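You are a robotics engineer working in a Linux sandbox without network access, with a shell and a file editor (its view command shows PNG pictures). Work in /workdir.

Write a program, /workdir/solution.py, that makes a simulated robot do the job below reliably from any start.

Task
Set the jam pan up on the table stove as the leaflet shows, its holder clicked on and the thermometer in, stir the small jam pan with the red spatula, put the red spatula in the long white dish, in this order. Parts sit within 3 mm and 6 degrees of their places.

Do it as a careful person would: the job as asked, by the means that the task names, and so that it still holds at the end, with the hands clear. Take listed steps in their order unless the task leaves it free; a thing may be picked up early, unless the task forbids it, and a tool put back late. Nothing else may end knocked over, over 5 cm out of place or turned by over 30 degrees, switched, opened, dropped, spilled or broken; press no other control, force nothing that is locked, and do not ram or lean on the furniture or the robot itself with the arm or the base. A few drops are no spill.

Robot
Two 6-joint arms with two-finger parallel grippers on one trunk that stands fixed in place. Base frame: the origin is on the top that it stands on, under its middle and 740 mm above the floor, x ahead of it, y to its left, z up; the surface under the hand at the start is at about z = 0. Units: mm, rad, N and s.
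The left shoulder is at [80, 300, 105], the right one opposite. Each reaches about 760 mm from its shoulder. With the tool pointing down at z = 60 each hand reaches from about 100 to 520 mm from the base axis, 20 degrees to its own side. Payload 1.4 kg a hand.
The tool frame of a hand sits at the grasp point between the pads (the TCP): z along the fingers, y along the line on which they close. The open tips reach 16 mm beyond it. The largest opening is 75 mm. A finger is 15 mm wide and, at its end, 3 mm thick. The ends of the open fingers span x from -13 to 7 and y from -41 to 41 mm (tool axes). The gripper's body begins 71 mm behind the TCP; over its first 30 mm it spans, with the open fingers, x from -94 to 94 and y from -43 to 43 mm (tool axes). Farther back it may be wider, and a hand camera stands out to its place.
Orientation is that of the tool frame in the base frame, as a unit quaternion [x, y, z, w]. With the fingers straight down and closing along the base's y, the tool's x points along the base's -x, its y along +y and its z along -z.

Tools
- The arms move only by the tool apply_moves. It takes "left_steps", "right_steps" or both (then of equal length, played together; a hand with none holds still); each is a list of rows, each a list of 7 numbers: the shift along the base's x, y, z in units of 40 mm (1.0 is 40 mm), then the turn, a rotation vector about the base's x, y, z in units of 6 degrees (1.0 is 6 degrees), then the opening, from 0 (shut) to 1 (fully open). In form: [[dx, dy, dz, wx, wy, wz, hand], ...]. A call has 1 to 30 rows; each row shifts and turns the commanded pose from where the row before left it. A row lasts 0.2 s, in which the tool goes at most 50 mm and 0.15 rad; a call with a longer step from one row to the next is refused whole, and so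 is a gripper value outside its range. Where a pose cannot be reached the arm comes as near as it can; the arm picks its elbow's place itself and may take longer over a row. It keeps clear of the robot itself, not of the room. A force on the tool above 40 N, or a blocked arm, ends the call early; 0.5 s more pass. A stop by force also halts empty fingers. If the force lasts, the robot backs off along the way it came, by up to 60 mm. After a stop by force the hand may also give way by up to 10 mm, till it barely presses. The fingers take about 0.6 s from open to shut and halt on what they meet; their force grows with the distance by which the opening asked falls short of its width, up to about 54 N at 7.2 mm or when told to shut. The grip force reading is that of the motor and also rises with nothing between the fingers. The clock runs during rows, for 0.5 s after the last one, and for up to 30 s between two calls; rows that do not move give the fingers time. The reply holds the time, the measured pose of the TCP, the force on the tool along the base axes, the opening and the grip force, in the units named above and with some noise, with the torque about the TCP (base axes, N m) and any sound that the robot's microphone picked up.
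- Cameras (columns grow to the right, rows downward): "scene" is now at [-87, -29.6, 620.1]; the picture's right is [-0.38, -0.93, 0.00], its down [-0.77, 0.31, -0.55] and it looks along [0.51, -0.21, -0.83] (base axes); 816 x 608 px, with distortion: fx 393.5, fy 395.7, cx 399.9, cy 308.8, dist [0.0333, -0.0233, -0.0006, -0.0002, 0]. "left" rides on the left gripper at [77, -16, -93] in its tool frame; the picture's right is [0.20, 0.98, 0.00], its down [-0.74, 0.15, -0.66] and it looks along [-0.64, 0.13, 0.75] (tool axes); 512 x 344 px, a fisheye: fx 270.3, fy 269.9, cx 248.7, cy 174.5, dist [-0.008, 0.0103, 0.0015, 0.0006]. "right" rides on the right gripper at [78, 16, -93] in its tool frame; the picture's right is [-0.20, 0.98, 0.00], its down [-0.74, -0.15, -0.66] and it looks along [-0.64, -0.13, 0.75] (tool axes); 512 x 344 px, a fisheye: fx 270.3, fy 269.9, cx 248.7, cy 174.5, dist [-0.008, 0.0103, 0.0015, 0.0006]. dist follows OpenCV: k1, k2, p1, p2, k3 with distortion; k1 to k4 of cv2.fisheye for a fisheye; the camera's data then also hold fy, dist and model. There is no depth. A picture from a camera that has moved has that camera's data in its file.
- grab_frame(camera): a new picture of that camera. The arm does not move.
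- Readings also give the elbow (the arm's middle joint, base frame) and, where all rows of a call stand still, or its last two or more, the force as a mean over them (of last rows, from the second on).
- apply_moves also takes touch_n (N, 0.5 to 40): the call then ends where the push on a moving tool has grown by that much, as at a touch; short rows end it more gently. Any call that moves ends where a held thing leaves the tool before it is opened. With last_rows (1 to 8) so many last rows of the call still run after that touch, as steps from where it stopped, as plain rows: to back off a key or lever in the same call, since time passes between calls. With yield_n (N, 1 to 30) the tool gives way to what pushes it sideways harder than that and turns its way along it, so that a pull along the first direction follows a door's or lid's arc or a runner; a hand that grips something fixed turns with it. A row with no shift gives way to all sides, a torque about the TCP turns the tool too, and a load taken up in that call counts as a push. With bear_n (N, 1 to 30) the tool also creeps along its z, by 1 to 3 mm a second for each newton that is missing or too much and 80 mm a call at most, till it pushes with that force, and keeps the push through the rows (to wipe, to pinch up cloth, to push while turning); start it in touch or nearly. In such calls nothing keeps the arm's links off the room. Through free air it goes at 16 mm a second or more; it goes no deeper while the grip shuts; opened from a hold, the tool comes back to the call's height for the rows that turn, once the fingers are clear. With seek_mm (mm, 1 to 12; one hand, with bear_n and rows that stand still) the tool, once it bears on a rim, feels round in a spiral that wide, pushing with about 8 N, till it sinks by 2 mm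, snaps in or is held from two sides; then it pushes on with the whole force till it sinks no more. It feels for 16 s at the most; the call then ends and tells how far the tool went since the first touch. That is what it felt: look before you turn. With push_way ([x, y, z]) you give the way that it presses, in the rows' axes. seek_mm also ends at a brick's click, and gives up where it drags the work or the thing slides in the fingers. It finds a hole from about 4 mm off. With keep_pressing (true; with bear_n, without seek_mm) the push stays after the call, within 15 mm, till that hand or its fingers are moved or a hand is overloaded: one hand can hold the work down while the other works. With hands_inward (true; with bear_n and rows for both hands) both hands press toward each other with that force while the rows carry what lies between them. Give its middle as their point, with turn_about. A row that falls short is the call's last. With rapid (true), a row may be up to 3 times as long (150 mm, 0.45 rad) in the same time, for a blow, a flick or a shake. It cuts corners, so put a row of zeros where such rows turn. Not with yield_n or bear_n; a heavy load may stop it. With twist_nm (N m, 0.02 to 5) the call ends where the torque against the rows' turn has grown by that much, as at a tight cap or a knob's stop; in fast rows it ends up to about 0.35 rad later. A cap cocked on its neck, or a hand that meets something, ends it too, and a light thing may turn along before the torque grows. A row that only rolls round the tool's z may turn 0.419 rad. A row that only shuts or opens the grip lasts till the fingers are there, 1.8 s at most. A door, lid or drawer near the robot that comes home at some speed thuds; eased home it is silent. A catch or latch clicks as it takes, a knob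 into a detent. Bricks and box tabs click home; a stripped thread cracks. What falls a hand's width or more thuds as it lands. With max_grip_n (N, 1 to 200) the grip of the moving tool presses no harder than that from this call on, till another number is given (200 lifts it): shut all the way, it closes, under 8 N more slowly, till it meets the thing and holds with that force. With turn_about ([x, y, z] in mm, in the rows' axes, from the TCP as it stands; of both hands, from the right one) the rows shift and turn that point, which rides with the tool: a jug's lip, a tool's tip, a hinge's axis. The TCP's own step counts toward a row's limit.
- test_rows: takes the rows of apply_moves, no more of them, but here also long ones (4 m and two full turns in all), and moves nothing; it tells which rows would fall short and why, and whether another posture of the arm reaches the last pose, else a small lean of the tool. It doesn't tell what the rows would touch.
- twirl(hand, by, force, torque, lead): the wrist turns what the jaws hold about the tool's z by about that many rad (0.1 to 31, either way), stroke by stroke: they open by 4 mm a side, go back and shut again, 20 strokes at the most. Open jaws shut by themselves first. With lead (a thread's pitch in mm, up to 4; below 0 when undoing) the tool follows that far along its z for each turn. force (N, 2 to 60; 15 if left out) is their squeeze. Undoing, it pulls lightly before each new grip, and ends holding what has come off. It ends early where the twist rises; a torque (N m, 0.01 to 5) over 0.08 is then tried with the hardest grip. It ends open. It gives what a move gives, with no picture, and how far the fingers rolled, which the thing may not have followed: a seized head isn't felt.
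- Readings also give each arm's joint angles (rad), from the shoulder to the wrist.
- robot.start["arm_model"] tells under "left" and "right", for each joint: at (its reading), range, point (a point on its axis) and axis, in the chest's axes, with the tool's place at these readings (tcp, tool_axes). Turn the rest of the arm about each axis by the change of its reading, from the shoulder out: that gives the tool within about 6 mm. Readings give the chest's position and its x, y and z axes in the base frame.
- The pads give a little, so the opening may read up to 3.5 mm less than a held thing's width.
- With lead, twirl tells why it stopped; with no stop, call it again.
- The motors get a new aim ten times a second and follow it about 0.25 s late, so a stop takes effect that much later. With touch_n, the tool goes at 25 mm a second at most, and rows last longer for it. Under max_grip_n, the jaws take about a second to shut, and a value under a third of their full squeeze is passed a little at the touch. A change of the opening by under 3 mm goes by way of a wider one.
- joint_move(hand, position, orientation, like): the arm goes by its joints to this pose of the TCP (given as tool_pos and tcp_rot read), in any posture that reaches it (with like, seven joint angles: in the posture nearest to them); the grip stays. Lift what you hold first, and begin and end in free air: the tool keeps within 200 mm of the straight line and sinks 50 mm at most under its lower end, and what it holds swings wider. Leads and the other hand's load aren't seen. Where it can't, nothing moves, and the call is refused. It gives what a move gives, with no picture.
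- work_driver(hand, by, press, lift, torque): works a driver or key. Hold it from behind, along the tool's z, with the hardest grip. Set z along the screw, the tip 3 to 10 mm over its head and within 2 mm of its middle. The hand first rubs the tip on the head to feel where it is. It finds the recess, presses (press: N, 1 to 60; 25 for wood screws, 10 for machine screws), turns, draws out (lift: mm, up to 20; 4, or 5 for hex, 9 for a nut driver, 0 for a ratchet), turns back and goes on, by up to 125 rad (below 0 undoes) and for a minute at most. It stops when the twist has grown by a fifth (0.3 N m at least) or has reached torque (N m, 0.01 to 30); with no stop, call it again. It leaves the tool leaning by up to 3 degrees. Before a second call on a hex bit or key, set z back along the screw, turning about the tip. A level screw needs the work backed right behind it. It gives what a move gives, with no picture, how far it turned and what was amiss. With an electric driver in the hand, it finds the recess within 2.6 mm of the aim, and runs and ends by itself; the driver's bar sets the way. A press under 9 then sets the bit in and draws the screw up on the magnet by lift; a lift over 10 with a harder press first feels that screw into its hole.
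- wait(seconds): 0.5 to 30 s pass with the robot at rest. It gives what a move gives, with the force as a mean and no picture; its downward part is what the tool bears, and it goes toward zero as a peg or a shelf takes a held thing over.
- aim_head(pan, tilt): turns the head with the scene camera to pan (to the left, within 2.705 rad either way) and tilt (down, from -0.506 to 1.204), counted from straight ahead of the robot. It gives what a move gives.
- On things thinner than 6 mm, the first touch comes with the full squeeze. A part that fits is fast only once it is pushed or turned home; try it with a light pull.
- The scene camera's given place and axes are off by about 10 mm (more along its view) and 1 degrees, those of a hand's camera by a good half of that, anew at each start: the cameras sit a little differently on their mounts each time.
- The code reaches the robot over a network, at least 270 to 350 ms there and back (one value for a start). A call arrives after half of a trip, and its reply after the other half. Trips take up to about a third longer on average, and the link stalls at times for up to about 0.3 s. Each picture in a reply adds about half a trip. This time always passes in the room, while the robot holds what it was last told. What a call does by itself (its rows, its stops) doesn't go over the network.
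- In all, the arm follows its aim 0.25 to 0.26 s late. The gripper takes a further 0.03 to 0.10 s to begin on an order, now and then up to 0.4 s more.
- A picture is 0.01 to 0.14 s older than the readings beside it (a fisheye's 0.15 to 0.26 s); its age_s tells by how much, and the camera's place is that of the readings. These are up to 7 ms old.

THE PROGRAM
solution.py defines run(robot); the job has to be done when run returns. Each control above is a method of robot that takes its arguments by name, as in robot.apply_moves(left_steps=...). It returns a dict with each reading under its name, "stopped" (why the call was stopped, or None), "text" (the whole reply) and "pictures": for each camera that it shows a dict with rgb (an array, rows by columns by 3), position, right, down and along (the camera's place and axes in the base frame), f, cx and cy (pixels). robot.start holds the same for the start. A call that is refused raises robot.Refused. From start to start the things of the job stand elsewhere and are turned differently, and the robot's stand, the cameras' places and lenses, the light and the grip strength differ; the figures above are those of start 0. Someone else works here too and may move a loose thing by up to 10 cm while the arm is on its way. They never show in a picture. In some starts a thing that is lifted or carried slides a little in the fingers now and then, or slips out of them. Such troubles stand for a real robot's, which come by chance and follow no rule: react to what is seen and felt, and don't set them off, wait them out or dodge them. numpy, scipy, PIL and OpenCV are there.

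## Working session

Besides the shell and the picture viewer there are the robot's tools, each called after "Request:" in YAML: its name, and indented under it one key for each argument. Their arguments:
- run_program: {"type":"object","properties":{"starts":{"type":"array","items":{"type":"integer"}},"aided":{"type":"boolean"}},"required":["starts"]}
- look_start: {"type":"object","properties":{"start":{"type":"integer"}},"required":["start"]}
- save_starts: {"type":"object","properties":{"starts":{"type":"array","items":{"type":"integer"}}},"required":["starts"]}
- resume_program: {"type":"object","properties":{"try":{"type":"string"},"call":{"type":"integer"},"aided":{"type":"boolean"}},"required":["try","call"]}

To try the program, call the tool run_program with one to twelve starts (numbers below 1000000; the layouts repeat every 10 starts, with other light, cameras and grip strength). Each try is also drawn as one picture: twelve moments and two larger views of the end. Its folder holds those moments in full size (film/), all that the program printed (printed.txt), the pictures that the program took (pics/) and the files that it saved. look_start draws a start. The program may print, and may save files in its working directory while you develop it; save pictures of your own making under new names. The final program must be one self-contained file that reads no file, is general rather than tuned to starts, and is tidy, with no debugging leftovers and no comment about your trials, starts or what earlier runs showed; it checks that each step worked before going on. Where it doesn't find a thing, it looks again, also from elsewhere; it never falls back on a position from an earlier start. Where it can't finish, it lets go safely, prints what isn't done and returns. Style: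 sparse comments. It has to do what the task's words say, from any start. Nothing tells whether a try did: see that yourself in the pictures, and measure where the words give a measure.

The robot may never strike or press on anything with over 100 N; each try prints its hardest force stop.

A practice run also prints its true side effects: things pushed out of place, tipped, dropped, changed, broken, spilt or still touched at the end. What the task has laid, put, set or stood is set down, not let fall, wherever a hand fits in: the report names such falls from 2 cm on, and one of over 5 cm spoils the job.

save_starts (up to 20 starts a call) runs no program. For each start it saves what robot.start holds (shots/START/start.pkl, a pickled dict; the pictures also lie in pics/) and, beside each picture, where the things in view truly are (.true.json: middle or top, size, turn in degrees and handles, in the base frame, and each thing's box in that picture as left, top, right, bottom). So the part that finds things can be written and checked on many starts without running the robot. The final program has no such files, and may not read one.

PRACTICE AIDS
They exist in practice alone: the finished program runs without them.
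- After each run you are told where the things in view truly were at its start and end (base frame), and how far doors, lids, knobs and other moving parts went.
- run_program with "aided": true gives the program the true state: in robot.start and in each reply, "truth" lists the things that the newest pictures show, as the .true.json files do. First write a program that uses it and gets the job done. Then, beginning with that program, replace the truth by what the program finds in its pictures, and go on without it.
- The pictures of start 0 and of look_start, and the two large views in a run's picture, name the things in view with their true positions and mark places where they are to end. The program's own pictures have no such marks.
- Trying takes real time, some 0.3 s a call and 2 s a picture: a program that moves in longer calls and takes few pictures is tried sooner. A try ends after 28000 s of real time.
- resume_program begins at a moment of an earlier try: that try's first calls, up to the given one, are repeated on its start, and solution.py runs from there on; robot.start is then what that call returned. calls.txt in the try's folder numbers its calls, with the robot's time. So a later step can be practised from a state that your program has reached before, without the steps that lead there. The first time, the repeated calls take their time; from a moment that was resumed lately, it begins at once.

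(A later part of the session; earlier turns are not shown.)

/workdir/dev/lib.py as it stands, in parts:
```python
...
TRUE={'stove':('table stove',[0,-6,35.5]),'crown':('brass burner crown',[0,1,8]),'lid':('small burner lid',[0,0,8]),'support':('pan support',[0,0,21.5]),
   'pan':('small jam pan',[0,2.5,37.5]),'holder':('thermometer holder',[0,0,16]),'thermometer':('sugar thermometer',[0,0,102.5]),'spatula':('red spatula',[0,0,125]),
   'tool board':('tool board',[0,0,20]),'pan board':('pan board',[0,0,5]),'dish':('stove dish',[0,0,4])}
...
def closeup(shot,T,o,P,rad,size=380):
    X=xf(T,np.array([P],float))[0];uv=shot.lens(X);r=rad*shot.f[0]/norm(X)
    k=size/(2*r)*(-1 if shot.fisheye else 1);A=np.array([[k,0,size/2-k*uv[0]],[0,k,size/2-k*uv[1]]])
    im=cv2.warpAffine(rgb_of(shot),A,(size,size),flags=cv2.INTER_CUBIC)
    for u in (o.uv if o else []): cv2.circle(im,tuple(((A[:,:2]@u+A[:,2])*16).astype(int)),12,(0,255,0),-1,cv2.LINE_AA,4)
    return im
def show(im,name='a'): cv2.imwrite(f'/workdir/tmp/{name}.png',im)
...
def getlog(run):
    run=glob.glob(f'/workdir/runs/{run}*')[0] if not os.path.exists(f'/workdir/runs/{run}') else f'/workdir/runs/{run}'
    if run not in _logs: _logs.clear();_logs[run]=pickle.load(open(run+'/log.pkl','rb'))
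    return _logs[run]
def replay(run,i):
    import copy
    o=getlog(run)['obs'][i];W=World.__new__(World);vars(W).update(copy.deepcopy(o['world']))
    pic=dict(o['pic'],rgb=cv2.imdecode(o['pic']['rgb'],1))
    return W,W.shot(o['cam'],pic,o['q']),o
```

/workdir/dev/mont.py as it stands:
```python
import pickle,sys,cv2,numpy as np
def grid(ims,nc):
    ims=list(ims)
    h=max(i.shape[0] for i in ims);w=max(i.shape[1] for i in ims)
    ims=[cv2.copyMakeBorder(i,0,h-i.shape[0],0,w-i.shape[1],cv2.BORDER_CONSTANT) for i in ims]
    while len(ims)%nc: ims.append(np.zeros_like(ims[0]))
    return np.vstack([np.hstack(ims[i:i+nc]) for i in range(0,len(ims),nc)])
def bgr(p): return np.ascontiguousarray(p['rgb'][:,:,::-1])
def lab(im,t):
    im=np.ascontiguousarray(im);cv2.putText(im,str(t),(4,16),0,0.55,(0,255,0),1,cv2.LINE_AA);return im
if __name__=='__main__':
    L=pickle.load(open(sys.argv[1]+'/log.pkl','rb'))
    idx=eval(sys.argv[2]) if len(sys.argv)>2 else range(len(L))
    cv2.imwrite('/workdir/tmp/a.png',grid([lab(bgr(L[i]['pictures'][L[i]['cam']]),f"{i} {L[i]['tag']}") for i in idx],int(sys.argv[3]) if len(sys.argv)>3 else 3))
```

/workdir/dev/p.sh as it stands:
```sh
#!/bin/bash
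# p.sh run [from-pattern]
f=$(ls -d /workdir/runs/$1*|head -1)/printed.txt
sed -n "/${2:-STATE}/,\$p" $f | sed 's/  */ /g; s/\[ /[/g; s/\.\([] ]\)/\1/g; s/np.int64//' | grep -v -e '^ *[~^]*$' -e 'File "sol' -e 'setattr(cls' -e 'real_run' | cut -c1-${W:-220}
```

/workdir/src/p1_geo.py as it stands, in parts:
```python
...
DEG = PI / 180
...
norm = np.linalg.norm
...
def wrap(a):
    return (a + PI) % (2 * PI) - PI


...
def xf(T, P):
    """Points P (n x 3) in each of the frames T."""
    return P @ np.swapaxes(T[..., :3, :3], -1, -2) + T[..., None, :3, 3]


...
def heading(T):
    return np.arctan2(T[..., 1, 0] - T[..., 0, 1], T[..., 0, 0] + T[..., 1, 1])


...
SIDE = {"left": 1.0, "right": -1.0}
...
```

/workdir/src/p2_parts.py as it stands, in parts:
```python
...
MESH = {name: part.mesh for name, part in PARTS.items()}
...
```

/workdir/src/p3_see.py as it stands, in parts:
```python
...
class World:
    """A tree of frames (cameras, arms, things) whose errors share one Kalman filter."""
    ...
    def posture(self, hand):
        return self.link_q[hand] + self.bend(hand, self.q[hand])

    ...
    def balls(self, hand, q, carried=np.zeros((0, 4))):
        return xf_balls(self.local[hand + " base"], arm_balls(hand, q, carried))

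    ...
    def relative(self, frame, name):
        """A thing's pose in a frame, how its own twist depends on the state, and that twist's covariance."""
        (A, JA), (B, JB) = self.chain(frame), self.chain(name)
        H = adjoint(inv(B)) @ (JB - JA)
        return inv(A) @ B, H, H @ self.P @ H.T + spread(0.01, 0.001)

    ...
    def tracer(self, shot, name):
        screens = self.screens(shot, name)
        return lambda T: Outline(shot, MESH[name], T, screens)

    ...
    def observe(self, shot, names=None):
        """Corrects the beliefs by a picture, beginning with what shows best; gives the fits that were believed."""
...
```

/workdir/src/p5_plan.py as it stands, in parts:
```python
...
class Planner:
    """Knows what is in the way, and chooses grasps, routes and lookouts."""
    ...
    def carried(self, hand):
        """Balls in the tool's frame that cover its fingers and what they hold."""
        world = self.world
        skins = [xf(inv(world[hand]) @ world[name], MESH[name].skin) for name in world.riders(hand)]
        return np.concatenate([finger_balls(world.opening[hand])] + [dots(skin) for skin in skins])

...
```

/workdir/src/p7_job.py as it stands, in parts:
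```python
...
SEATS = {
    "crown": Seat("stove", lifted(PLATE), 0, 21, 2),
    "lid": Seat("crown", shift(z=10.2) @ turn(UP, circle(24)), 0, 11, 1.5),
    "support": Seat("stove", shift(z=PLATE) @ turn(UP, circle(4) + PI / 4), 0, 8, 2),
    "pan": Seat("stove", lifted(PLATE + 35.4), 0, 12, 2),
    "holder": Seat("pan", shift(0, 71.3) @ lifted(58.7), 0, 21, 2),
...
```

View /workdir/tmp/b.png

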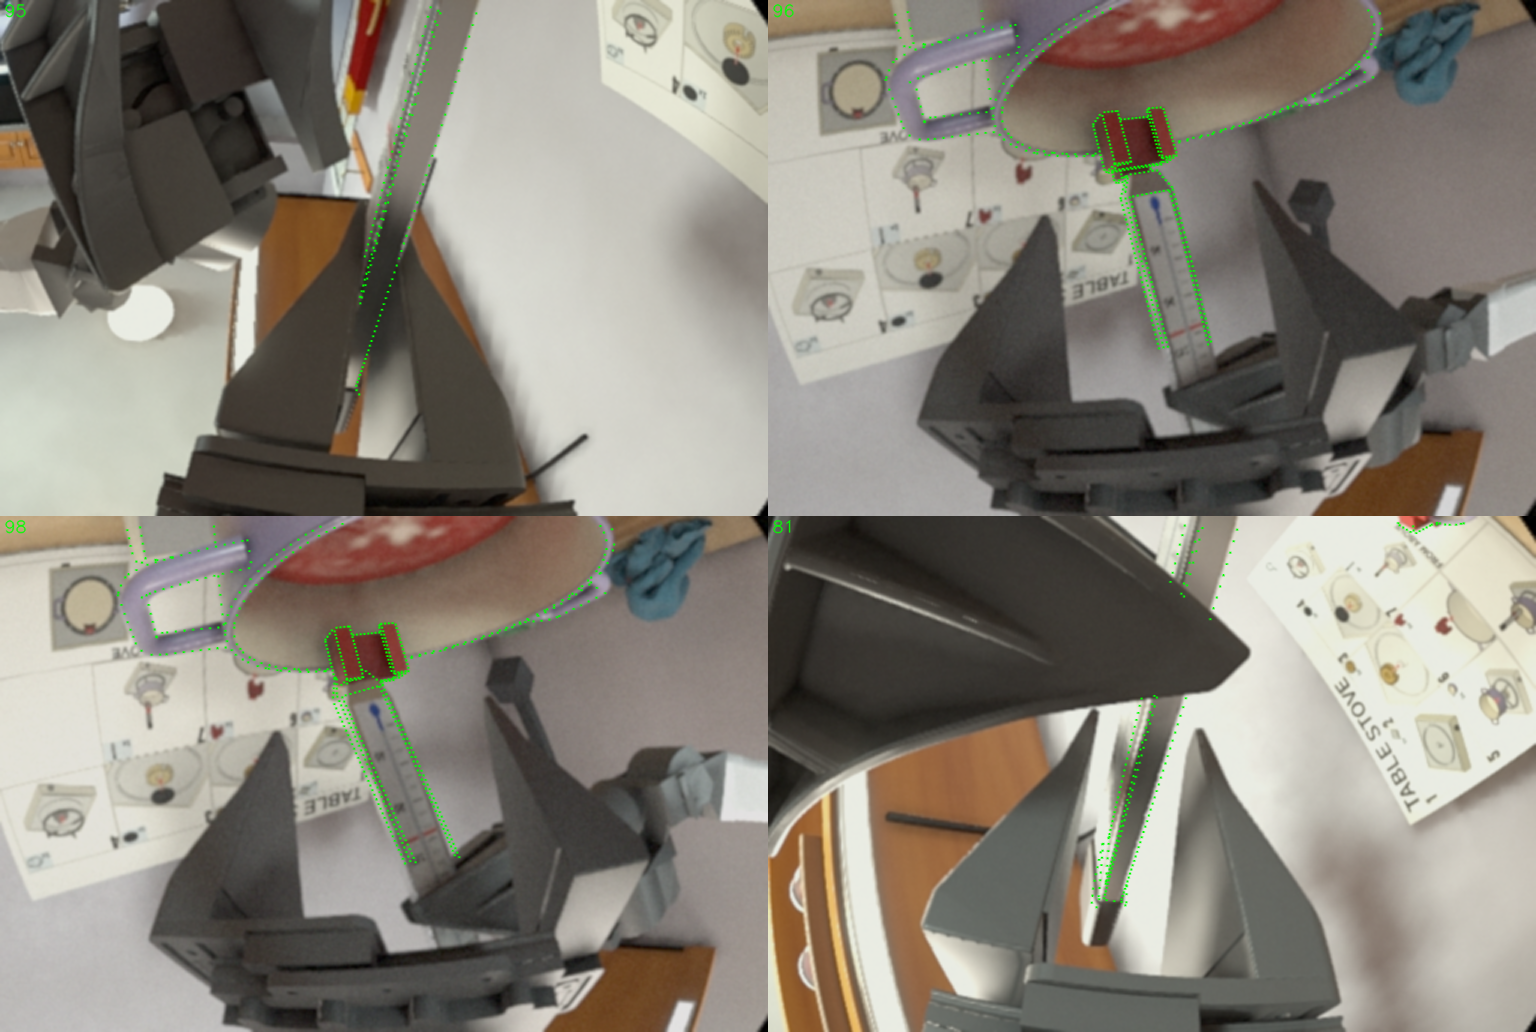

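View /workdir/tmp/a.png

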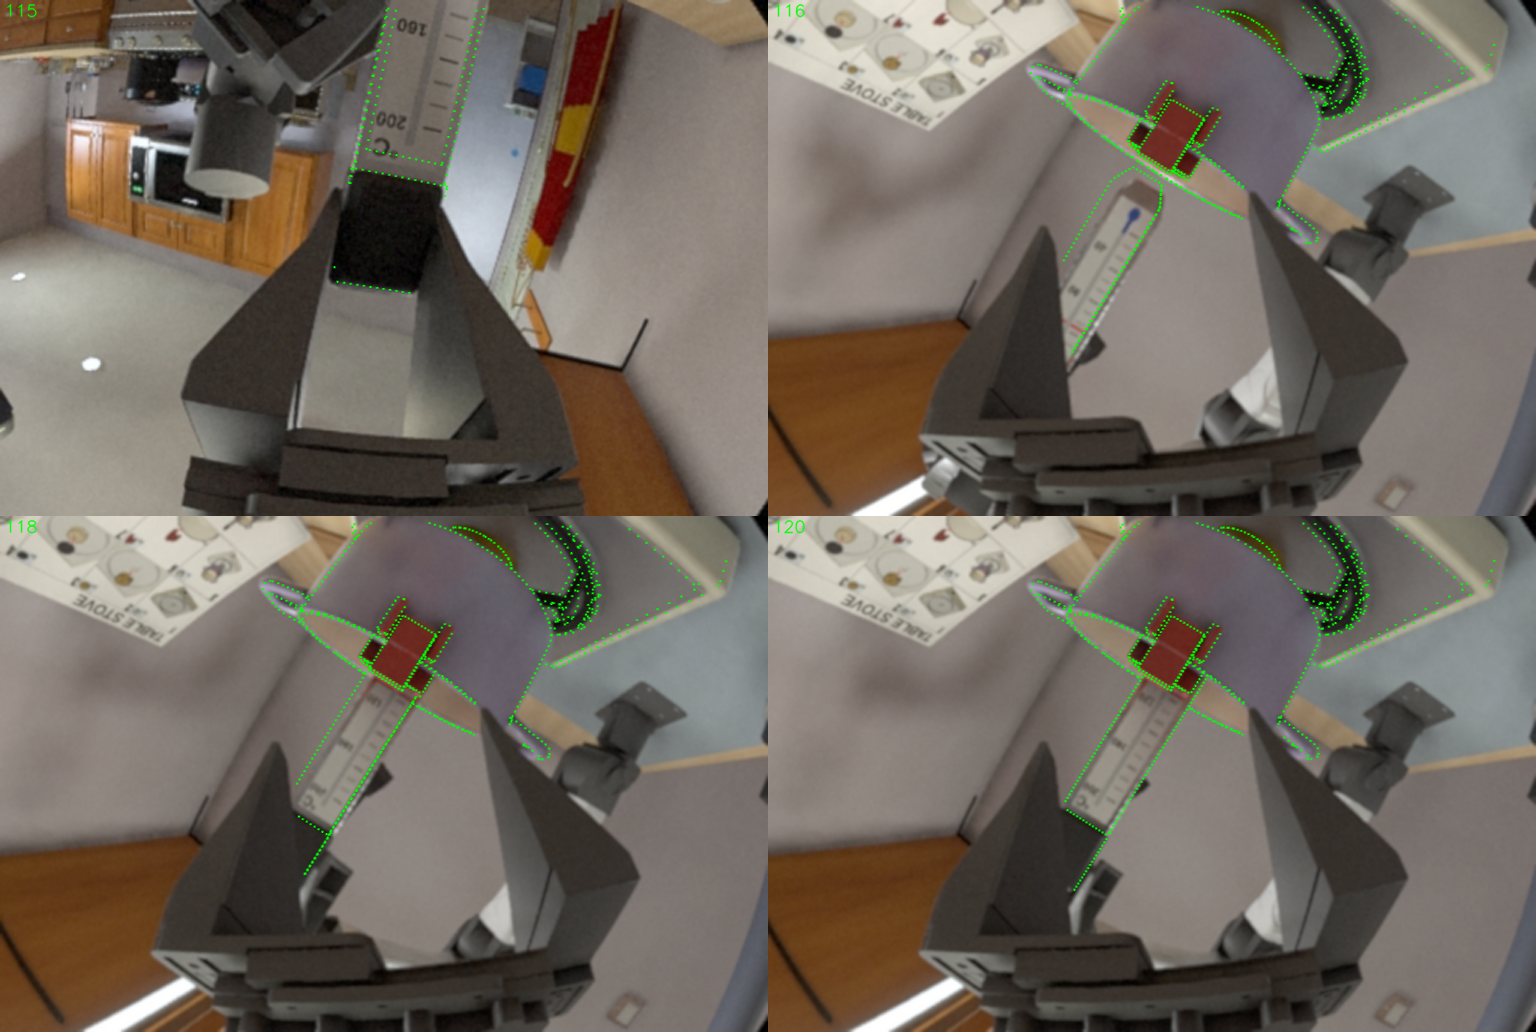

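```bash
cd /workdir/dev && cat > z.py <<'E'
"""z.py run name scale i i i : raw close-ups round a thing (i suffixed with o: overlay)"""
from lib import *
run,n,k=sys.argv[1:4];ims=[]
for a in sys.argv[4:]:
    r,a=a.split('/') if '/' in a else (run,a)
    W,sh,o=replay(r,int(a.rstrip('o')));T=W.relative(sh.camera,n)[0]
    ims.append(label(closeup(sh,T,W.tracer(sh,n)(T) if 'o' in a else None,MESH[n].middle,MESH[n].radius*float(k),400),a))
while len(ims)%3 and len(ims)>3: ims.append(0*ims[0])
show(np.vstack([np.hstack(ims[i:i+3]) for i in range(0,len(ims),3)]))
E
python z.py 011_start4 holder 1.8 96 98 100; cd ..; bash dev/p.sh 011_start0 | grep -E 'SEAT|STATE|TROUBLE|TEXT|PLAN|END' | grep -v 'None stops' | cut -c1-170 | head -40
```

```text
17 27 STATE crown cpu 51
17 27 PLAN crown ('take', 'right', (21)) 3.7
37 90 PLAN crown ('finish', 'right', (0)) 1.9
51 114 SEAT crown [-0.2 0.8 1.1 0.1 0.4 -0.3]
51 114 STATE lid cpu 55
51 114 PLAN lid ('take', 'right', (34)) 2.3
60 130 PLAN lid ('finish', 'right', (20)) 0.8
74 152 SEAT lid [-2 1.6 1.4 -0.9 -0.8 -0.1]
74 152 STATE support cpu 58
74 152 PLAN support ('take', 'right', (2)) 1.7
76 158 TEXT None right hand out of reach, approached as far as the arm can: row 11 (row 11: the arm would meet the other arm; short by 25.0 mm and 0.07 rad)
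77 158 PLAN support ('take', 'right', (2)) 1.4
79 162 TEXT None right hand out of reach, approached as far as the arm can: row 2 (row 2: the arm would meet the other arm; short by 17.0 mm and 0.052 rad)
80 162 PLAN support ('take', 'right', (2)) 1.3
82 167 TEXT None right hand out of reach, approached as far as the arm can: row 2 (row 2: the arm would meet the other arm; short by 19.0 mm and 0.052 rad)
83 167 PLAN support ('take', 'right', (2)) 1.3
85 171 TEXT None right hand out of reach, approached as far as the arm can: row 1 (row 1: the arm would meet the other arm; short by 31.0 mm and 0.105 rad)
86 171 PLAN support ('take', 'right', (2)) 1.3
88 175 TEXT None right hand out of reach, approached as far as the arm can: row 1 (row 1: the arm would meet the other arm; short by 35.0 mm and 0.105 rad)
89 175 PLAN support ('take', 'right', (2)) 1.3
91 179 TEXT None right hand out of reach, approached as far as the arm can: row 1 (row 1: the arm would meet the other arm; short by 34.0 mm and 0.122 rad)
92 179 PLAN support ('take', 'right', (2)) 1.3
117 214 TROUBLE the right hand does not settle
117 214 PLAN support ('take', 'right', (2)) 1.4
138 242 PLAN support ('finish', 'right', (3)) 0.6
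158 276 TROUBLE the right hand does not settle
160 276 PLAN support ('finish', 'right', (3)) 0.5
183 304 TROUBLE the right hand does not settle
185 304 PLAN support ('finish', 'right', (3)) 0.5
211 336 SEAT support [0.2 -0.7 1.1 0.1 0.1 -0.8]
211 336 STATE pan cpu 72
211 336 PLAN pan ('take', 'left', (70)) 13.3
221 354 PLAN pan ('rest', 'left', (15)) 12.3
231 372 PLAN pan ('take', 'right', (67)) 2.3
234 379 PLAN pan ('take', 'right', (67)) 2.1
236 382 PLAN pan ('take', 'right', (67)) 2.0
238 384 PLAN pan ('take', 'right', (67)) 2.0
240 387 PLAN pan ('take', 'right', (67)) 1.9
242 390 PLAN pan ('take', 'right', (67)) 2.0
272 430 TROUBLE the right hand does not settle
```

View /workdir/tmp/a.png

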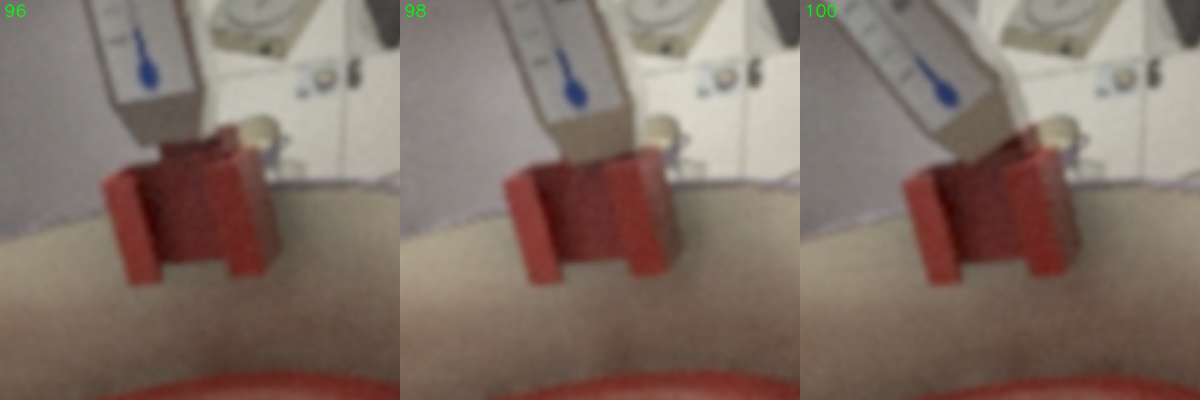

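```bash
cd /workdir; bash dev/p.sh 011_start0 'STATE support' | grep -v 'None stops' | cut -c1-170 | awk '$1<=80 || ($1>=91 && $1<=104) || ($1>=138 && $1<=146) || ($1>=211 && $1<=250)' | sed 's/F \[[^]]*\]//'
```

```text
74 152 STATE support cpu 58
74 152 PLAN support ('take', 'right', (2)) 1.7
75 155 go l 1 [250 198 221] off [0.3 0.5 -0.1] dq [-11 3 3 -4 23 11]  op 75.0
76 158 TEXT None right hand out of reach, approached as far as the arm can: row 11 (row 11: the arm would meet the other arm; short by 25.0 mm and 0.07 rad)
76 158 go r 12 [252 44 101] off [23.3 -25.6 4 ] dq [-476 -291 342 -57 17 198]  op 28.3
77 158 see#34 right suppo 1.12/0.59 d1.2
77 158 PLAN support ('take', 'right', (2)) 1.4
78 161 go l 1 [248 200 221] off [0.4 0.8 0 ] dq [-7 -9 2 -2 24 4]  op 75.0
79 162 TEXT None right hand out of reach, approached as far as the arm can: row 2 (row 2: the arm would meet the other arm; short by 17.0 mm and 0.052 rad)
79 162 go r 2 [254 48 97] off [25.9 -20.5 -0.4] dq [-459 -162 259 -109 14 62]  op 28.3
80 162 see#35 right suppo 1.19/0.56 d0.2
80 162 PLAN support ('take', 'right', (2)) 1.3
91 179 TEXT None right hand out of reach, approached as far as the arm can: row 1 (row 1: the arm would meet the other arm; short by 34.0 mm and 0.122 rad)
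91 179 go r 2 [255 54 89] off [26.3 -14.7 -8.4] dq [-426 128 11 36 -48 -149]  op 28.3
92 179 see#39 right suppo 1.08/0.54 d0.1
92 179 PLAN support ('take', 'right', (2)) 1.3
93 183 go l 10 [207 212 170] off [-1.3 2.1 -0 ] dq [-38 -23 -11 51 45 70]  op 75.0
94 186 go r 2 [244 70 107] off [15.5 1.4 9.6] dq [-196 -62 -97 -87 -44 -30]  op 28.3
95 186 see#40 right suppo 1.21/0.44 d3.6
96 189 go r 5 [234 67 44] off [2.6 -8.7 -23.7] dq [-55 234 173 -86 57 8]  op 28.3
97 189 see#41 right suppo 0.97/0.55 d2.6
98 192 go r 4 [227 72 71] off [-4.4 -3.5 2.7] dq [-21 -74 47 80 -144 -37]  op 28.3
99 192 see#42 right suppo 1.14/0.57 d0.6
100 194 go r 2 [232 78 70] off [-0.2 3.2 1.9] dq [-6 5 -45 -20 -62 20]  op 28.3
101 194 see#43 right suppo 1.19/0.53 d0.7
101 194 steer 6 calls [2.8 -0.2 0.9 0.3 0.6 -0.3]
102 197 go r 3 [233 82 42] off [0.7 0.2 -2.1] dq [7 35 -7 -10 30 -23]  op 28.3
103 197 see#44 right suppo 1.01/0.53 d0.7
104 200 go r 1 [238 80 42] off [6.1 -1.4 -2 ] dq [-88 66 -45 13 -10 13]  op 28.3
138 242 see#61 right suppo 1.15/0.48 d2.9
138 242 PLAN support ('finish', 'right', (3)) 0.6
139 246 go r 11 [414 -196 112] off [52.2 20.9 -0.8] dq [130 1309 -1603 364 118 142]  op 5.7
140 246 see#62 right suppo 1.34/0.48 d0.4 stove 0.71/0.25 d1.3
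141 250 go r 7 [416 -197 95] off [54.8 19.9 -2.5] dq [31 1248 -1472 194 -70 12]  op 5.7
142 250 see#63 right suppo 1.26/0.46 d20.8 stove 0.73/0.28 d1.0
143 254 go r 7 [415 -198 96] off [54.5 18.6 -0.9] dq [9 1178 -1267 -1 -155 125]  op 5.7
144 254 see#64 right suppo 1.13/0.43 d14.3 stove --
145 254 see#65 scene suppo 1.12/0.69 d1.2 stove 1.16/0.82 d0.3
146 258 go r 6 [414 -203 99] off [53.5 14.3 3 ] dq [6 1039 -1085 -142 -99 39]  op 5.7
211 336 see#105 scene suppo 1.27/0.80 d0.7 stove 1.30/0.72 d0.2
211 336 SEAT support [0.2 -0.7 1.1 0.1 0.1 -0.8]
211 336 STATE pan cpu 72
211 336 PLAN pan ('take', 'left', (70)) 13.3
212 340 go r 6 [306 -181 190] off [-20.8 -14.5 -5 ] dq [-203 -168 120 615 -32 -504]  op 25.7
213 344 go l 11 [403 33 122] off [0.2 0.8 -1.6] dq [37 18 8 1 144 96]  op 25.0
214 344 see#106 left pan 0.90/0.91 d4.1
215 347 go l 4 [410 26 95] off [-1.4 1.8 -0.2] dq [-12 -18 27 27 -29 -59]  op 25.0
216 347 see#107 left pan 0.77/0.86 d0.6
216 347 steer 2 calls [-1.7 -0 -0.1 -0.2 -0.3 -0.6]
217 350 go l 3 [419 20 72] off [0.6 0.6 0.1] dq [2 27 -46 44 45 46]  op 25.0
218 350 see#108 left pan 0.76/0.80 d0.7
218 350 steer 2 calls [-0.1 -1.1 -0.1 0.5 -0.1 0.4]
219 352 grip left (0, 200) 5.0 54.2
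220 354 go l 5 [422 22 102] off [3.5 2.9 1 ] dq [-60 -2 -15 -7 8 -4]  op 5.0
221 354 see#109 left pan 0.92/0.72 d5.7
221 354 PLAN pan ('rest', 'left', (15)) 12.3
222 360 go l 15 [395 75 92] off [-1.1 -0.9 -6 ] dq [6 72 31 -19 -36 -9]  op 5.0
223 360 see#110 left pan 0.82/0.71 d1.2
224 362 go l 2 [397 77 82] off [0.6 1.3 -0 ] dq [-10 -2 3 5 25 8]  op 5.0
225 362 see#111 left pan 0.79/0.70 d0.2
225 362 steer 2 calls [-1.3 -0.8 0.4 0.1 -0.3 0 ]
226 366 go l 3 [397 75 73] off [-0.1 -1.1 6 ] dq [19 -41 -79 87 5 3]  op 4.8
227 366 see#112 left pan 0.74/0.71 d0.4
228 368 go l 1 [396 74 73] off [-1.3 -1 -0.8] dq [24 7 10 17 -19 6]  op 5.0
229 369 grip left (25.0,) 24.9 0.0
230 372 go l 5 [395 89 114] off [0.9 -0.1 -0.4] dq [-18 -2 15 -27 -39 -41]  op 24.9
231 372 see#113 left pan 0.81/0.91 d3.2
231 372 PLAN pan ('take', 'right', (67)) 2.3
232 376 go l 6 [338 153 246] off [0.5 0.6 2.7] dq [2 -17 -41 9 19 -22]  op 24.9
233 379 go r 8 [353 30 174] off [-37.9 -11 53.6] dq [226 -895 155 524 69 219]  op 25.7
234 379 see#114 right pan 1.07/0.81 d4.1
234 379 PLAN pan ('take', 'right', (67)) 2.1
235 382 go r 4 [374 33 164] off [-19.1 -8.9 43.7] dq [57 -580 -57 420 -2 187]  op 25.7
236 382 see#115 right pan 1.12/0.82 d2.4
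236 382 PLAN pan ('take', 'right', (67)) 2.0
237 384 go r 3 [380 31 148] off [-11.7 -10.7 27.2] dq [35 -446 86 261 95 44]  op 25.7
238 384 see#116 right pan 1.06/0.82 d2.0
238 384 PLAN pan ('take', 'right', (67)) 2.0
239 387 go r 2 [382 43 156] off [-9.7 0.5 35.4] dq [74 -401 -102 186 -11 11]  op 25.7
240 387 see#117 right pan 1.04/0.77 d4.4
240 387 PLAN pan ('take', 'right', (67)) 1.9
241 390 go r 2 [393 35 145] off [-1 -4 24.1] dq [-8 -277 -69 111 69 12]  op 25.7
242 390 see#118 right pan 1.11/0.78 d3.4
242 390 PLAN pan ('take', 'right', (67)) 2.0
243 392 go r 2 [386 40 135] off [-5.7 -2 14.9] dq [12 -241 73 35 -25 88]  op 25.7
244 392 see#119 right pan 0.97/0.81 d3.5
245 396 go r 5 [394 58 114] off [-2.6 3.4 18.8] dq [47 -179 -87 64 2 16]  op 25.7
246 396 see#120 right pan 0.99/0.70 d1.4
247 398 go r 3 [398 56 104] off [1.5 1.2 9.9] dq [-10 -64 -95 42 -9 6]  op 25.7
248 398 see#121 right pan 0.97/0.81 d5.4
249 401 go r 2 [391 58 101] off [-2.3 -0.3 6.8] dq [16 -94 8 32 19 78]  op 25.7
250 401 see#122 right pan 0.79/0.74 d3.3
```

```bash
cd /workdir/dev; python - <<'E'
from lib import *
L=getlog('011_start0')
for i,o in enumerate(L['obs']):
    if o['n'] in (77,80,92,95):
        W,sh,o=replay('011_start0',i);P=Planner(W)
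        a=W.balls('left',W.posture('left'),P.carried('left'));b=W.balls('right',W.posture('right'),P.carried('right'))
        d=norm(a[:,None,:3]-b[:,:3],axis=2)-a[:,None,3]-b[:,3];k=np.unravel_index(d.argmin(),d.shape)
        print(i,o['n'],d.min(),k,a[k[0]],b[k[1]],W.q['left']/DEG,W.q['right']/DEG, W['left'][:3,3],W['right'][:3,3])
for d in L['drive']:
    if 74<d['n']<105 or 230<d['n']<245: print(d['n'],d['hand'],d['q']/DEG,(d['last'][3][-1]-d['q'])/DEG,d['lead'][:,0]/DEG)
E
grep -n -m3 -B2 -A6 'meet the other' ../runs/011_start0/calls.txt | cut -c1-300
```

```text
34 77 18.120660911752154 (np.int64(13), np.int64(12)) [242.42 141.22 319.94  23.  ] [270.34  75.15 282.04  40.  ] [ 29.06 -18.61  97.32  80.95  85.63 -20.21] [ 60.45  22.35  82.38  61.63  84.45 -15.06] [248.11 199.52 220.96] [251.07  43.53 100.26]
35 80 17.50360744744303 (np.int64(13), np.int64(12)) [242.73 142.55 319.63  23.  ] [272.35  80.2  278.2   40.  ] [ 28.93 -18.6   97.21  81.23  86.31 -20.16] [ 60.56  23.68  81.29  61.68  84.19 -16.22] [248.31 202.   221.33] [253.41  47.88  96.44]
39 92 17.770032798077978 (np.int64(13), np.int64(12)) [243.58 145.66 318.66  23.  ] [274.95  90.25 268.97  40.  ] [ 28.42 -18.7   97.18  81.79  87.12 -20.15] [ 60.92  26.57  78.76  63.08  83.91 -18.01] [248.26 206.73 221.31] [254.06  53.05  88.38]
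40 95 60.832385386344626 (np.int64(50), np.int64(14)) [245.75 197.46 199.17   0.5 ] [248.16 113.3  204.07  23.  ] [  0.52 -39.03 124.72  81.82  46.3  -91.65] [ 63.17  25.11  77.55  62.14  83.88 -16.91] [207.45 211.75 170.14] [243.22  69.46 104.7 ]
75 left [ 29.24 -18.6   97.36  80.4   85.5  -20.03] [-0.26 -0.11 -0.25  0.36  0.69  0.56] [-0.36 -0.08 -0.22  0.32  0.93  0.67]
76 right [ 60.37  22.52  82.06  61.72  84.35 -15.03] [ 5.05  3.09 -3.82  0.55 -0.3  -1.7 ] [ 0.29  0.17 -0.4  -0.02 -0.13  0.28]
78 left [ 28.98 -18.69  97.34  80.93  85.87 -20.17] [-0.29  0.01 -0.25  0.34  0.69  0.63] [-0.36 -0.08 -0.22  0.32  0.93  0.67]
79 right [ 60.49  23.85  81.03  61.69  84.14 -16.21] [ 6.39  2.62 -3.99  1.39 -0.37 -1.47] [ 1.8   0.99 -1.4   0.3  -0.23 -0.85]
81 left [ 28.97 -18.59  97.23  81.31  86.56 -20.06] [-0.41 -0.1  -0.24  0.24  0.68  0.57] [-0.36 -0.08 -0.22  0.32  0.93  0.67]
82 right [ 60.8   26.49  79.01  62.62  83.9  -18.03] [ 7.38  0.63 -2.95  1.08 -0.18  0.05] [ 3.1   1.59 -2.29  0.85 -0.3  -1.16]
84 left [ 28.48 -18.63  97.21  81.69  87.02 -20.18] [-0.12 -0.13 -0.09  0.09  0.76  0.79] [-0.36 -0.08 -0.22  0.32  0.93  0.67]
85 right [ 60.83  26.68  78.64  63.05  83.92 -18.1 ] [ 8.64  0.02 -2.91  0.68  0.13  1.06] [ 4.38  1.24 -2.59  0.96 -0.24 -0.56]
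87 left [ 28.47 -18.67  97.19  81.76  87.12 -20.21] [-0.37 -0.05 -0.19  0.25  0.81  0.68] [-0.36 -0.08 -0.22  0.32  0.93  0.67]
88 right [ 60.84  26.74  78.52  63.11  83.93 -18.  ] [ 9.91 -0.61 -2.94  0.49  0.33  1.75] [ 5.66  0.66 -2.73  0.82 -0.05  0.25]
90 left [ 28.42 -18.71  97.21  81.77  87.12 -20.15] [-0.31 -0.04 -0.25  0.31  0.93  0.61] [-0.36 -0.08 -0.22  0.32  0.93  0.67]
91 right [ 60.84  26.76  78.39  63.17  83.82 -17.99] [11.2  -1.09 -2.94  0.29  0.61  2.46] [ 6.93  0.18 -2.82  0.65  0.13  0.97]
93 left [  0.52 -39.03 124.72  81.82  46.3  -91.65] [ 0.02  0.15 -0.11 -0.19  0.48 -0.03] [-0.36 -0.08 -0.22  0.32  0.93  0.67]
94 right [ 63.14  24.87  77.29  61.95  83.86 -16.81] [10.16  0.34 -1.9   1.35  0.81  2.  ] [ 8.21 -0.28 -2.88  0.47  0.37  1.7 ]
96 right [ 64.8   30.38  83.21  56.67  85.46 -16.01] [10.   -2.4  -4.18  1.77  0.01  1.77] [ 9.45 -0.06 -2.44  0.91  0.58  1.85]
98 right [ 65.05  27.1   81.6   58.66  82.92 -16.65] [10.02 -0.24 -3.77  0.56  1.74  2.18] [ 9.81 -0.98 -3.3   1.35  0.3   1.81]
100 right [ 65.16  27.95  80.8   57.39  84.07 -15.77] [ 9.99 -0.71 -3.07  1.16  1.62  1.61] [ 9.93 -0.66 -3.51  0.96  1.01  1.81]
102 right [ 65.66  30.43  83.52  53.01  84.97 -16.34] [ 9.89 -1.04 -3.26  1.15  0.99  1.94] [ 9.97 -0.68 -3.33  1.05  1.29  1.71]
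104 right [ 64.29  30.53  83.3   53.16  84.13 -15.55] [10.8  -1.47 -2.85  0.98  1.24  1.58] [ 9.92 -0.81 -3.3   1.1   1.15  1.71]
232 left [ 24.98  -2.02  79.12  78.66  73.49 -46.09] [ 0.15  0.01  0.17 -0.2  -0.    0.31] [ 0.17 -0.16 -0.24 -0.1   0.19  0.09]
233 right [ 44.66  22.7   68.16  64.7   70.32 -39.01] [ 9.78 -6.5   6.43 -3.77  2.34  2.27] [ 12.04 -15.45   7.97   1.47   3.03   4.46]
235 right [ 42.34  26.9   64.47  64.63  69.29 -39.42] [ 9.97 -8.89  7.78 -3.78  2.69  1.53] [ 10.55 -14.69   7.21   0.42   2.66   3.4 ]
237 right [ 42.44  28.13  66.05  62.92  70.65 -40.51] [ 9.87 -9.52  6.63 -3.24  1.72  2.  ] [ 10.22 -13.98   7.48  -0.63   2.68   2.44]
239 right [ 43.52  28.54  64.14  62.08  69.58 -40.26] [ 9.26 -9.27  8.08 -3.49  2.31  2.11] [ 10.   -13.28   7.06  -1.63   2.2    2.22]
241 right [ 41.45  29.66  64.71  61.37  69.48 -40.98] [ 9.66 -9.82  8.23 -3.66  1.56  2.1 ] [  9.58 -12.59   7.54  -2.55   2.25   2.22]
243 right [ 42.77  29.89  66.41  60.22  69.78 -39.29] [ 9.51 -9.5   7.13 -3.44  2.17  1.27] [  9.63 -11.91   7.86  -3.09   1.92   2.16]
```

```bash
cd /workdir/dev; python - <<'E'
from lib import *
L=getlog('011_start1')
for i in (60,118,121):
  for t in L['obs'][i]['truth']:
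    if t['name'] in ('sugar thermometer','thermometer holder','small jam pan','brass burner crown'): print(i,{k:v for k,v in t.items() if k not in('box',)})
E
cat > ev.py <<'E'
"""ev.py run...: believed minus true offset of each part from its base, at the looks of its put"""
from lib import *
def mid(W,n): return xf(W[n],np.array([TRUE[n][1]],float))[0]
for run in sys.argv[1:]:
  L=getlog(run);print(run)
  obs=L['obs']
  for i,o in enumerate(obs[:-1]):
    names=o.get('names',[])
    if len(names)<2 or names[0] not in SEATS or names[0]==names[1]: continue
    n,b=names[:2]
    if any(p.get('names',[])==names and p['world']['parent'][n] in SIDE for p in obs[i+(3 if n in('pan','thermometer') else 2):][:1]): continue
    if n in('pan','thermometer') and obs[i+1]['n']==o['n']+1: continue
    W=World.__new__(World);vars(W).update(obs[i+1]['world']);W2,sh,_=replay(run,i);W2.observe(sh,names);W=W2
    tr={t['name']:t for t in o['truth']};A,B=tr[TRUE[n][0]],tr[TRUE[b][0]]
    true=np.array(A['centre'])-B['centre']
    print(' ',i,n[:5],W.parent[n],'true',true,'yaw',(A['yaw']-B['yaw']+180)%360-180,'tilt',A['tilt'],'err',(mid(W,n)-mid(W,b)-true).round(1),'yaw %.1f'%(wrap(heading(W[n])-heading(W[b])-(A['yaw']-B['yaw'])*DEG)/DEG))
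E
python ev.py 011_start1 011_start4 011_start0 010| sed 's/  */ /g; s/\[ /[/g'
```

```text
60 {'name': 'brass burner crown', 'centre': [271.0, 38.0, 64.0], 'size': [58.0, 55.0, 16.0], 'yaw': 165.0, 'tilt': 0, 'foot_top_z': [56.0, 72.0]}
60 {'name': 'small jam pan', 'centre': [274.0, 37.0, 139.0], 'size': [227.0, 160.0, 75.0], 'yaw': 166.0, 'tilt': 1, 'foot_top_z': [99.0, 178.0]}
60 {'name': 'sugar thermometer', 'centre': [362.0, -390.0, 28.0], 'size': [30.0, 12.0, 205.0], 'yaw': -87.0, 'tilt': 90, 'foot_top_z': [22.0, 34.0]}
60 {'name': 'thermometer holder', 'centre': [239.0, -215.0, 40.0], 'size': [36.0, 28.0, 32.0], 'yaw': -87.0, 'tilt': 4, 'foot_top_z': [23.0, 57.0]}
118 {'name': 'brass burner crown', 'centre': [271.0, 38.0, 64.0], 'size': [58.0, 55.0, 16.0], 'yaw': 165.0, 'tilt': 0, 'foot_top_z': [56.0, 72.0]}
118 {'name': 'small jam pan', 'centre': [273.0, 35.0, 130.0], 'size': [227.0, 160.0, 75.0], 'yaw': 165.0, 'tilt': 0, 'foot_top_z': [92.0, 167.0]}
118 {'name': 'sugar thermometer', 'centre': [255.0, -10.0, 200.0], 'size': [30.0, 12.0, 205.0], 'yaw': 164.0, 'tilt': 4, 'foot_top_z': [97.0, 303.0]}
118 {'name': 'thermometer holder', 'centre': [256.0, -27.0, 167.0], 'size': [36.0, 28.0, 32.0], 'yaw': 165.0, 'tilt': 0, 'foot_top_z': [151.0, 183.0]}
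121 {'name': 'brass burner crown', 'centre': [271.0, 38.0, 64.0], 'size': [58.0, 55.0, 16.0], 'yaw': 165.0, 'tilt': 0, 'foot_top_z': [56.0, 72.0]}
121 {'name': 'small jam pan', 'centre': [273.0, 35.0, 130.0], 'size': [227.0, 160.0, 75.0], 'yaw': 165.0, 'tilt': 0, 'foot_top_z': [92.0, 167.0]}
121 {'name': 'sugar thermometer', 'centre': [254.0, -10.0, 199.0], 'size': [30.0, 12.0, 205.0], 'yaw': 163.0, 'tilt': 4, 'foot_top_z': [96.0, 301.0]}
121 {'name': 'thermometer holder', 'centre': [256.0, -27.0, 167.0], 'size': [36.0, 28.0, 32.0], 'yaw': 165.0, 'tilt': 0, 'foot_top_z': [151.0, 183.0]}
011_start1
 19 crown right true [0. -7. 43.] yaw -1.0 tilt 1 err [-1.7 -0. 5.7] yaw 1.1
 20 crown right true [-2. -6. 28.] yaw -1.0 tilt 0 err [-0.3 -0.2 4.5] yaw 1.0
 21 crown stove true [-2. -6. 28.] yaw -1.0 tilt 0 err [-0.6 0.4 4.7] yaw 1.0
 38 lid right true [3. 4. 21.] yaw 49.0 tilt 2 err [-2.9 -3.6 1.9] yaw 176.2
 39 lid right true [4. 4. 16.] yaw 49.0 tilt 2 err [-9.6 -11.8 7.3] yaw 175.9
 40 lid crown true [-1. 0. 10.] yaw 47.0 tilt 0 err [-2.5 -5. 6.2] yaw 178.3
 49 suppo left true [0. -6. 47.] yaw -90.0 tilt 1 err [-0.7 0.2 1.3] yaw -45.0
 50 suppo left true [-2. -8. 42.] yaw -90.0 tilt 0 err [0.1 0.5 1.4] yaw -45.3
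 51 suppo stove true [-2. -8. 42.] yaw -90.0 tilt 0 err [-0.2 -0. 1. ] yaw -45.5
 67 pan left true [5. -6. 104.] yaw 1.0 tilt 1 err [-6.7 -3.2 1.5] yaw -1.1
 69 pan left true [4. -6. 95.] yaw 0.0 tilt 1 err [-6.2 -2.7 1. ] yaw -0.1
 71 pan stove true [1. -5. 94.] yaw 0.0 tilt 0 err [-5.5 -2.4 0.2] yaw -0.7
 87 holde left true [-17. -64. 58.] yaw -1.0 tilt 1 err [-0.4 -2.5 0.1] yaw 0.5
 88 holde left true [-17. -62. 37.] yaw 0.0 tilt 0 err [-0.8 -4.3 -0.3] yaw -0.1
 89 holde pan true [-17. -62. 37.] yaw 0.0 tilt 0 err [-0.7 -3.5 0.1] yaw 0.2
 116 therm left true [-1. 14. 127.] yaw -2.0 tilt 3 err [1.7 -7.2 -2.7] yaw 2.1
 118 therm left true [-1. 17. 33.] yaw -1.0 tilt 4 err [-1.7 -7.1 -2.6] yaw 1.0
 120 therm holder true [-2. 17. 32.] yaw -2.0 tilt 4 err [-2.5 -7. -3.4] yaw 1.9
011_start4
 14 crown right true [6. -1. 48.] yaw -1.0 tilt 1 err [1. 2.1 1.3] yaw 0.8
 15 crown right true [5. 1. 28.] yaw -1.0 tilt 1 err [1. -0.1 0.6] yaw 1.1
 16 crown stove true [5. 1. 28.] yaw -1.0 tilt 0 err [1.5 -0.3 0.5] yaw 0.6
 25 lid right true [1. 0. 20.] yaw -65.0 tilt 1 err [-1.8 0.4 1.2] yaw -175.3
 26 lid right true [0. -1. 11.] yaw -65.0 tilt 0 err [-2.2 -0.3 0.8] yaw -175.3
 27 lid crown true [0. -1. 10.] yaw -65.0 tilt 0 err [-2.8 -0.6 1.3] yaw -175.4
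 35 suppo right true [5. 2. 49.] yaw 0.0 tilt 0 err [0.4 -0.4 1.2] yaw 45.1
 36 suppo right true [4. 1. 42.] yaw 0.0 tilt 0 err [0.3 0.6 1. ] yaw 45.2
 37 suppo stove true [4. 1. 42.] yaw 0.0 tilt 0 err [0. 0.6 0.8] yaw 45.3
 51 pan right true [10. 2. 107.] yaw 0.0 tilt 1 err [-2.2 -0.3 -0.6] yaw 0.3
 53 pan right true [10. 1. 95.] yaw -1.0 tilt 1 err [-1.9 -0.2 -0.9] yaw 0.9
 55 pan stove true [10. 1. 94.] yaw -1.0 tilt 0 err [-3.1 0.6 -1.7] yaw 0.2
 64 holde right true [64. 15. 59.] yaw 1.0 tilt 1 err [3. 1.1 -0.1] yaw -1.0
 65 holde right true [63. 17. 37.] yaw 0.0 tilt 0 err [3.6 -0.2 -2.6] yaw -0.0
 66 holde pan true [63. 17. 37.] yaw 0.0 tilt 0 err [3.6 0.2 -1. ] yaw -0.2
 96 therm left true [-4. 0. 120.] yaw -4.0 tilt 1 err [-1.5 -1.8 -0.4] yaw 4.1
 98 therm left true [-13. -4. 114.] yaw -5.0 tilt 7 err [-0.5 1.2 -0.4] yaw -0.1
 100 therm holder true [-24. 31. 108.] yaw -7.0 tilt 25 err [3.5 -31.9 7.7] yaw 13.7
011_start0
 21 crown right true [-4. 0. 49.] yaw 0.0 tilt 1 err [-3.1 -0.9 1.2] yaw 0.3
 22 crown right true [-5. 0. 29.] yaw -1.0 tilt 1 err [-2.3 -1.5 0.5] yaw 0.9
 23 crown stove true [-5. 0. 28.] yaw -1.0 tilt 0 err [-2.4 -1.4 1.4] yaw 0.7
 31 lid right true [1. 0. 20.] yaw 131.0 tilt 1 err [0.4 0.1 0.5] yaw 169.0
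 32 lid right true [-1. 0. 11.] yaw 131.0 tilt 1 err [-2. 0.5 1.1] yaw 169.3
 33 lid crown true [-1. 0. 10.] yaw 131.0 tilt 0 err [-1. 0.1 1.6] yaw 168.9
 71 suppo right true [28. 4. 47.] yaw -180.0 tilt 1 err [-1.3 -1.6 1.1] yaw 135.2
 72 suppo right true [24. 4. 47.] yaw -180.0 tilt 0 err [-0.8 -1.8 0.9] yaw 135.0
 87 suppo right true [-9. 0. 45.] yaw -180.0 tilt 2 err [-2.3 0.2 0.8] yaw 135.0
 88 suppo right true [-9. 0. 45.] yaw -180.0 tilt 2 err [-2.1 -0.2 1.2] yaw 135.2
 102 suppo right true [-3. 0. 42.] yaw 179.0 tilt 0 err [-1.8 -0.7 0.8] yaw 135.6
 103 suppo right true [-3. 0. 42.] yaw 179.0 tilt 0 err [-1.9 -1. 0.9] yaw 135.6
 104 suppo stove true [-3. 0. 42.] yaw 179.0 tilt 0 err [-2.1 -0.7 0.7] yaw 135.1
 105 suppo stove true [-3. 0. 42.] yaw 179.0 tilt 0 err [-2. -1.2 1. ] yaw 135.2
 160 pan right true [13. 6. 103.] yaw 2.0 tilt 5 err [-2.7 -1.2 0. ] yaw -1.8
 178 pan right true [-9. -2. 104.] yaw 0.0 tilt 0 err [0.8 -0.7 0.9] yaw 0.1
 180 pan right true [-4. 2. 95.] yaw 1.0 tilt 1 err [-0.1 -1.6 0.4] yaw -0.5
 182 pan stove true [-4. 3. 94.] yaw 1.0 tilt 0 err [0.3 -0.3 0.9] yaw 0.4
 237 holde right true [-67. -11. 22.] yaw 0.0 tilt 3 err [-13.6 -3.6 4.3] yaw 0.2
 238 holde right true [-67. -11. 22.] yaw 0.0 tilt 3 err [-13.6 -3.5 4.2] yaw 0.2
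010
 15 crown right true [6. 2. 50.] yaw -1.0 tilt 1 err [1.4 -0.1 0.4] yaw 1.1
 16 crown right true [5. 1. 28.] yaw -1.0 tilt 0 err [1.8 0.4 0.8] yaw 1.0
 17 crown stove true [5. 1. 28.] yaw -1.0 tilt 0 err [1.5 0.4 0.2] yaw 0.7
 26 lid right true [1. 0. 22.] yaw -62.0 tilt 0 err [-1.8 -0.2 0.9] yaw -178.1
 27 lid right true [-1. 0. 12.] yaw -62.0 tilt 0 err [-2.2 -0.7 0.7] yaw -178.2
 28 lid crown true [-1. 0. 10.] yaw -62.0 tilt 0 err [-2.4 -0.8 2. ] yaw -178.3
 40 suppo right true [6. 2. 49.] yaw 0.0 tilt 1 err [0.4 -0.2 1.1] yaw 45.1
 41 suppo right true [5. 2. 42.] yaw 0.0 tilt 0 err [0. 0.4 1.1] yaw 45.1
 42 suppo stove true [5. 2. 42.] yaw 0.0 tilt 0 err [-0.1 0.4 0.8] yaw 45.1
 61 pan right true [9. 1. 104.] yaw 0.0 tilt 1 err [-1.7 1. 0.8] yaw -0.0
 63 pan right true [7. 2. 94.] yaw 0.0 tilt 1 err [-1.4 -0.6 1.4] yaw 0.2
 65 pan stove true [8. 2. 94.] yaw 1.0 tilt 0 err [-2.6 -0.5 0.3] yaw -0.2
 74 holde right true [61. 19. 59.] yaw 1.0 tilt 1 err [4.1 -0.3 -0. ] yaw -1.0
 75 holde right true [64. 19. 35.] yaw 0.0 tilt 0 err [3.9 0.7 -2.6] yaw 0.1
```

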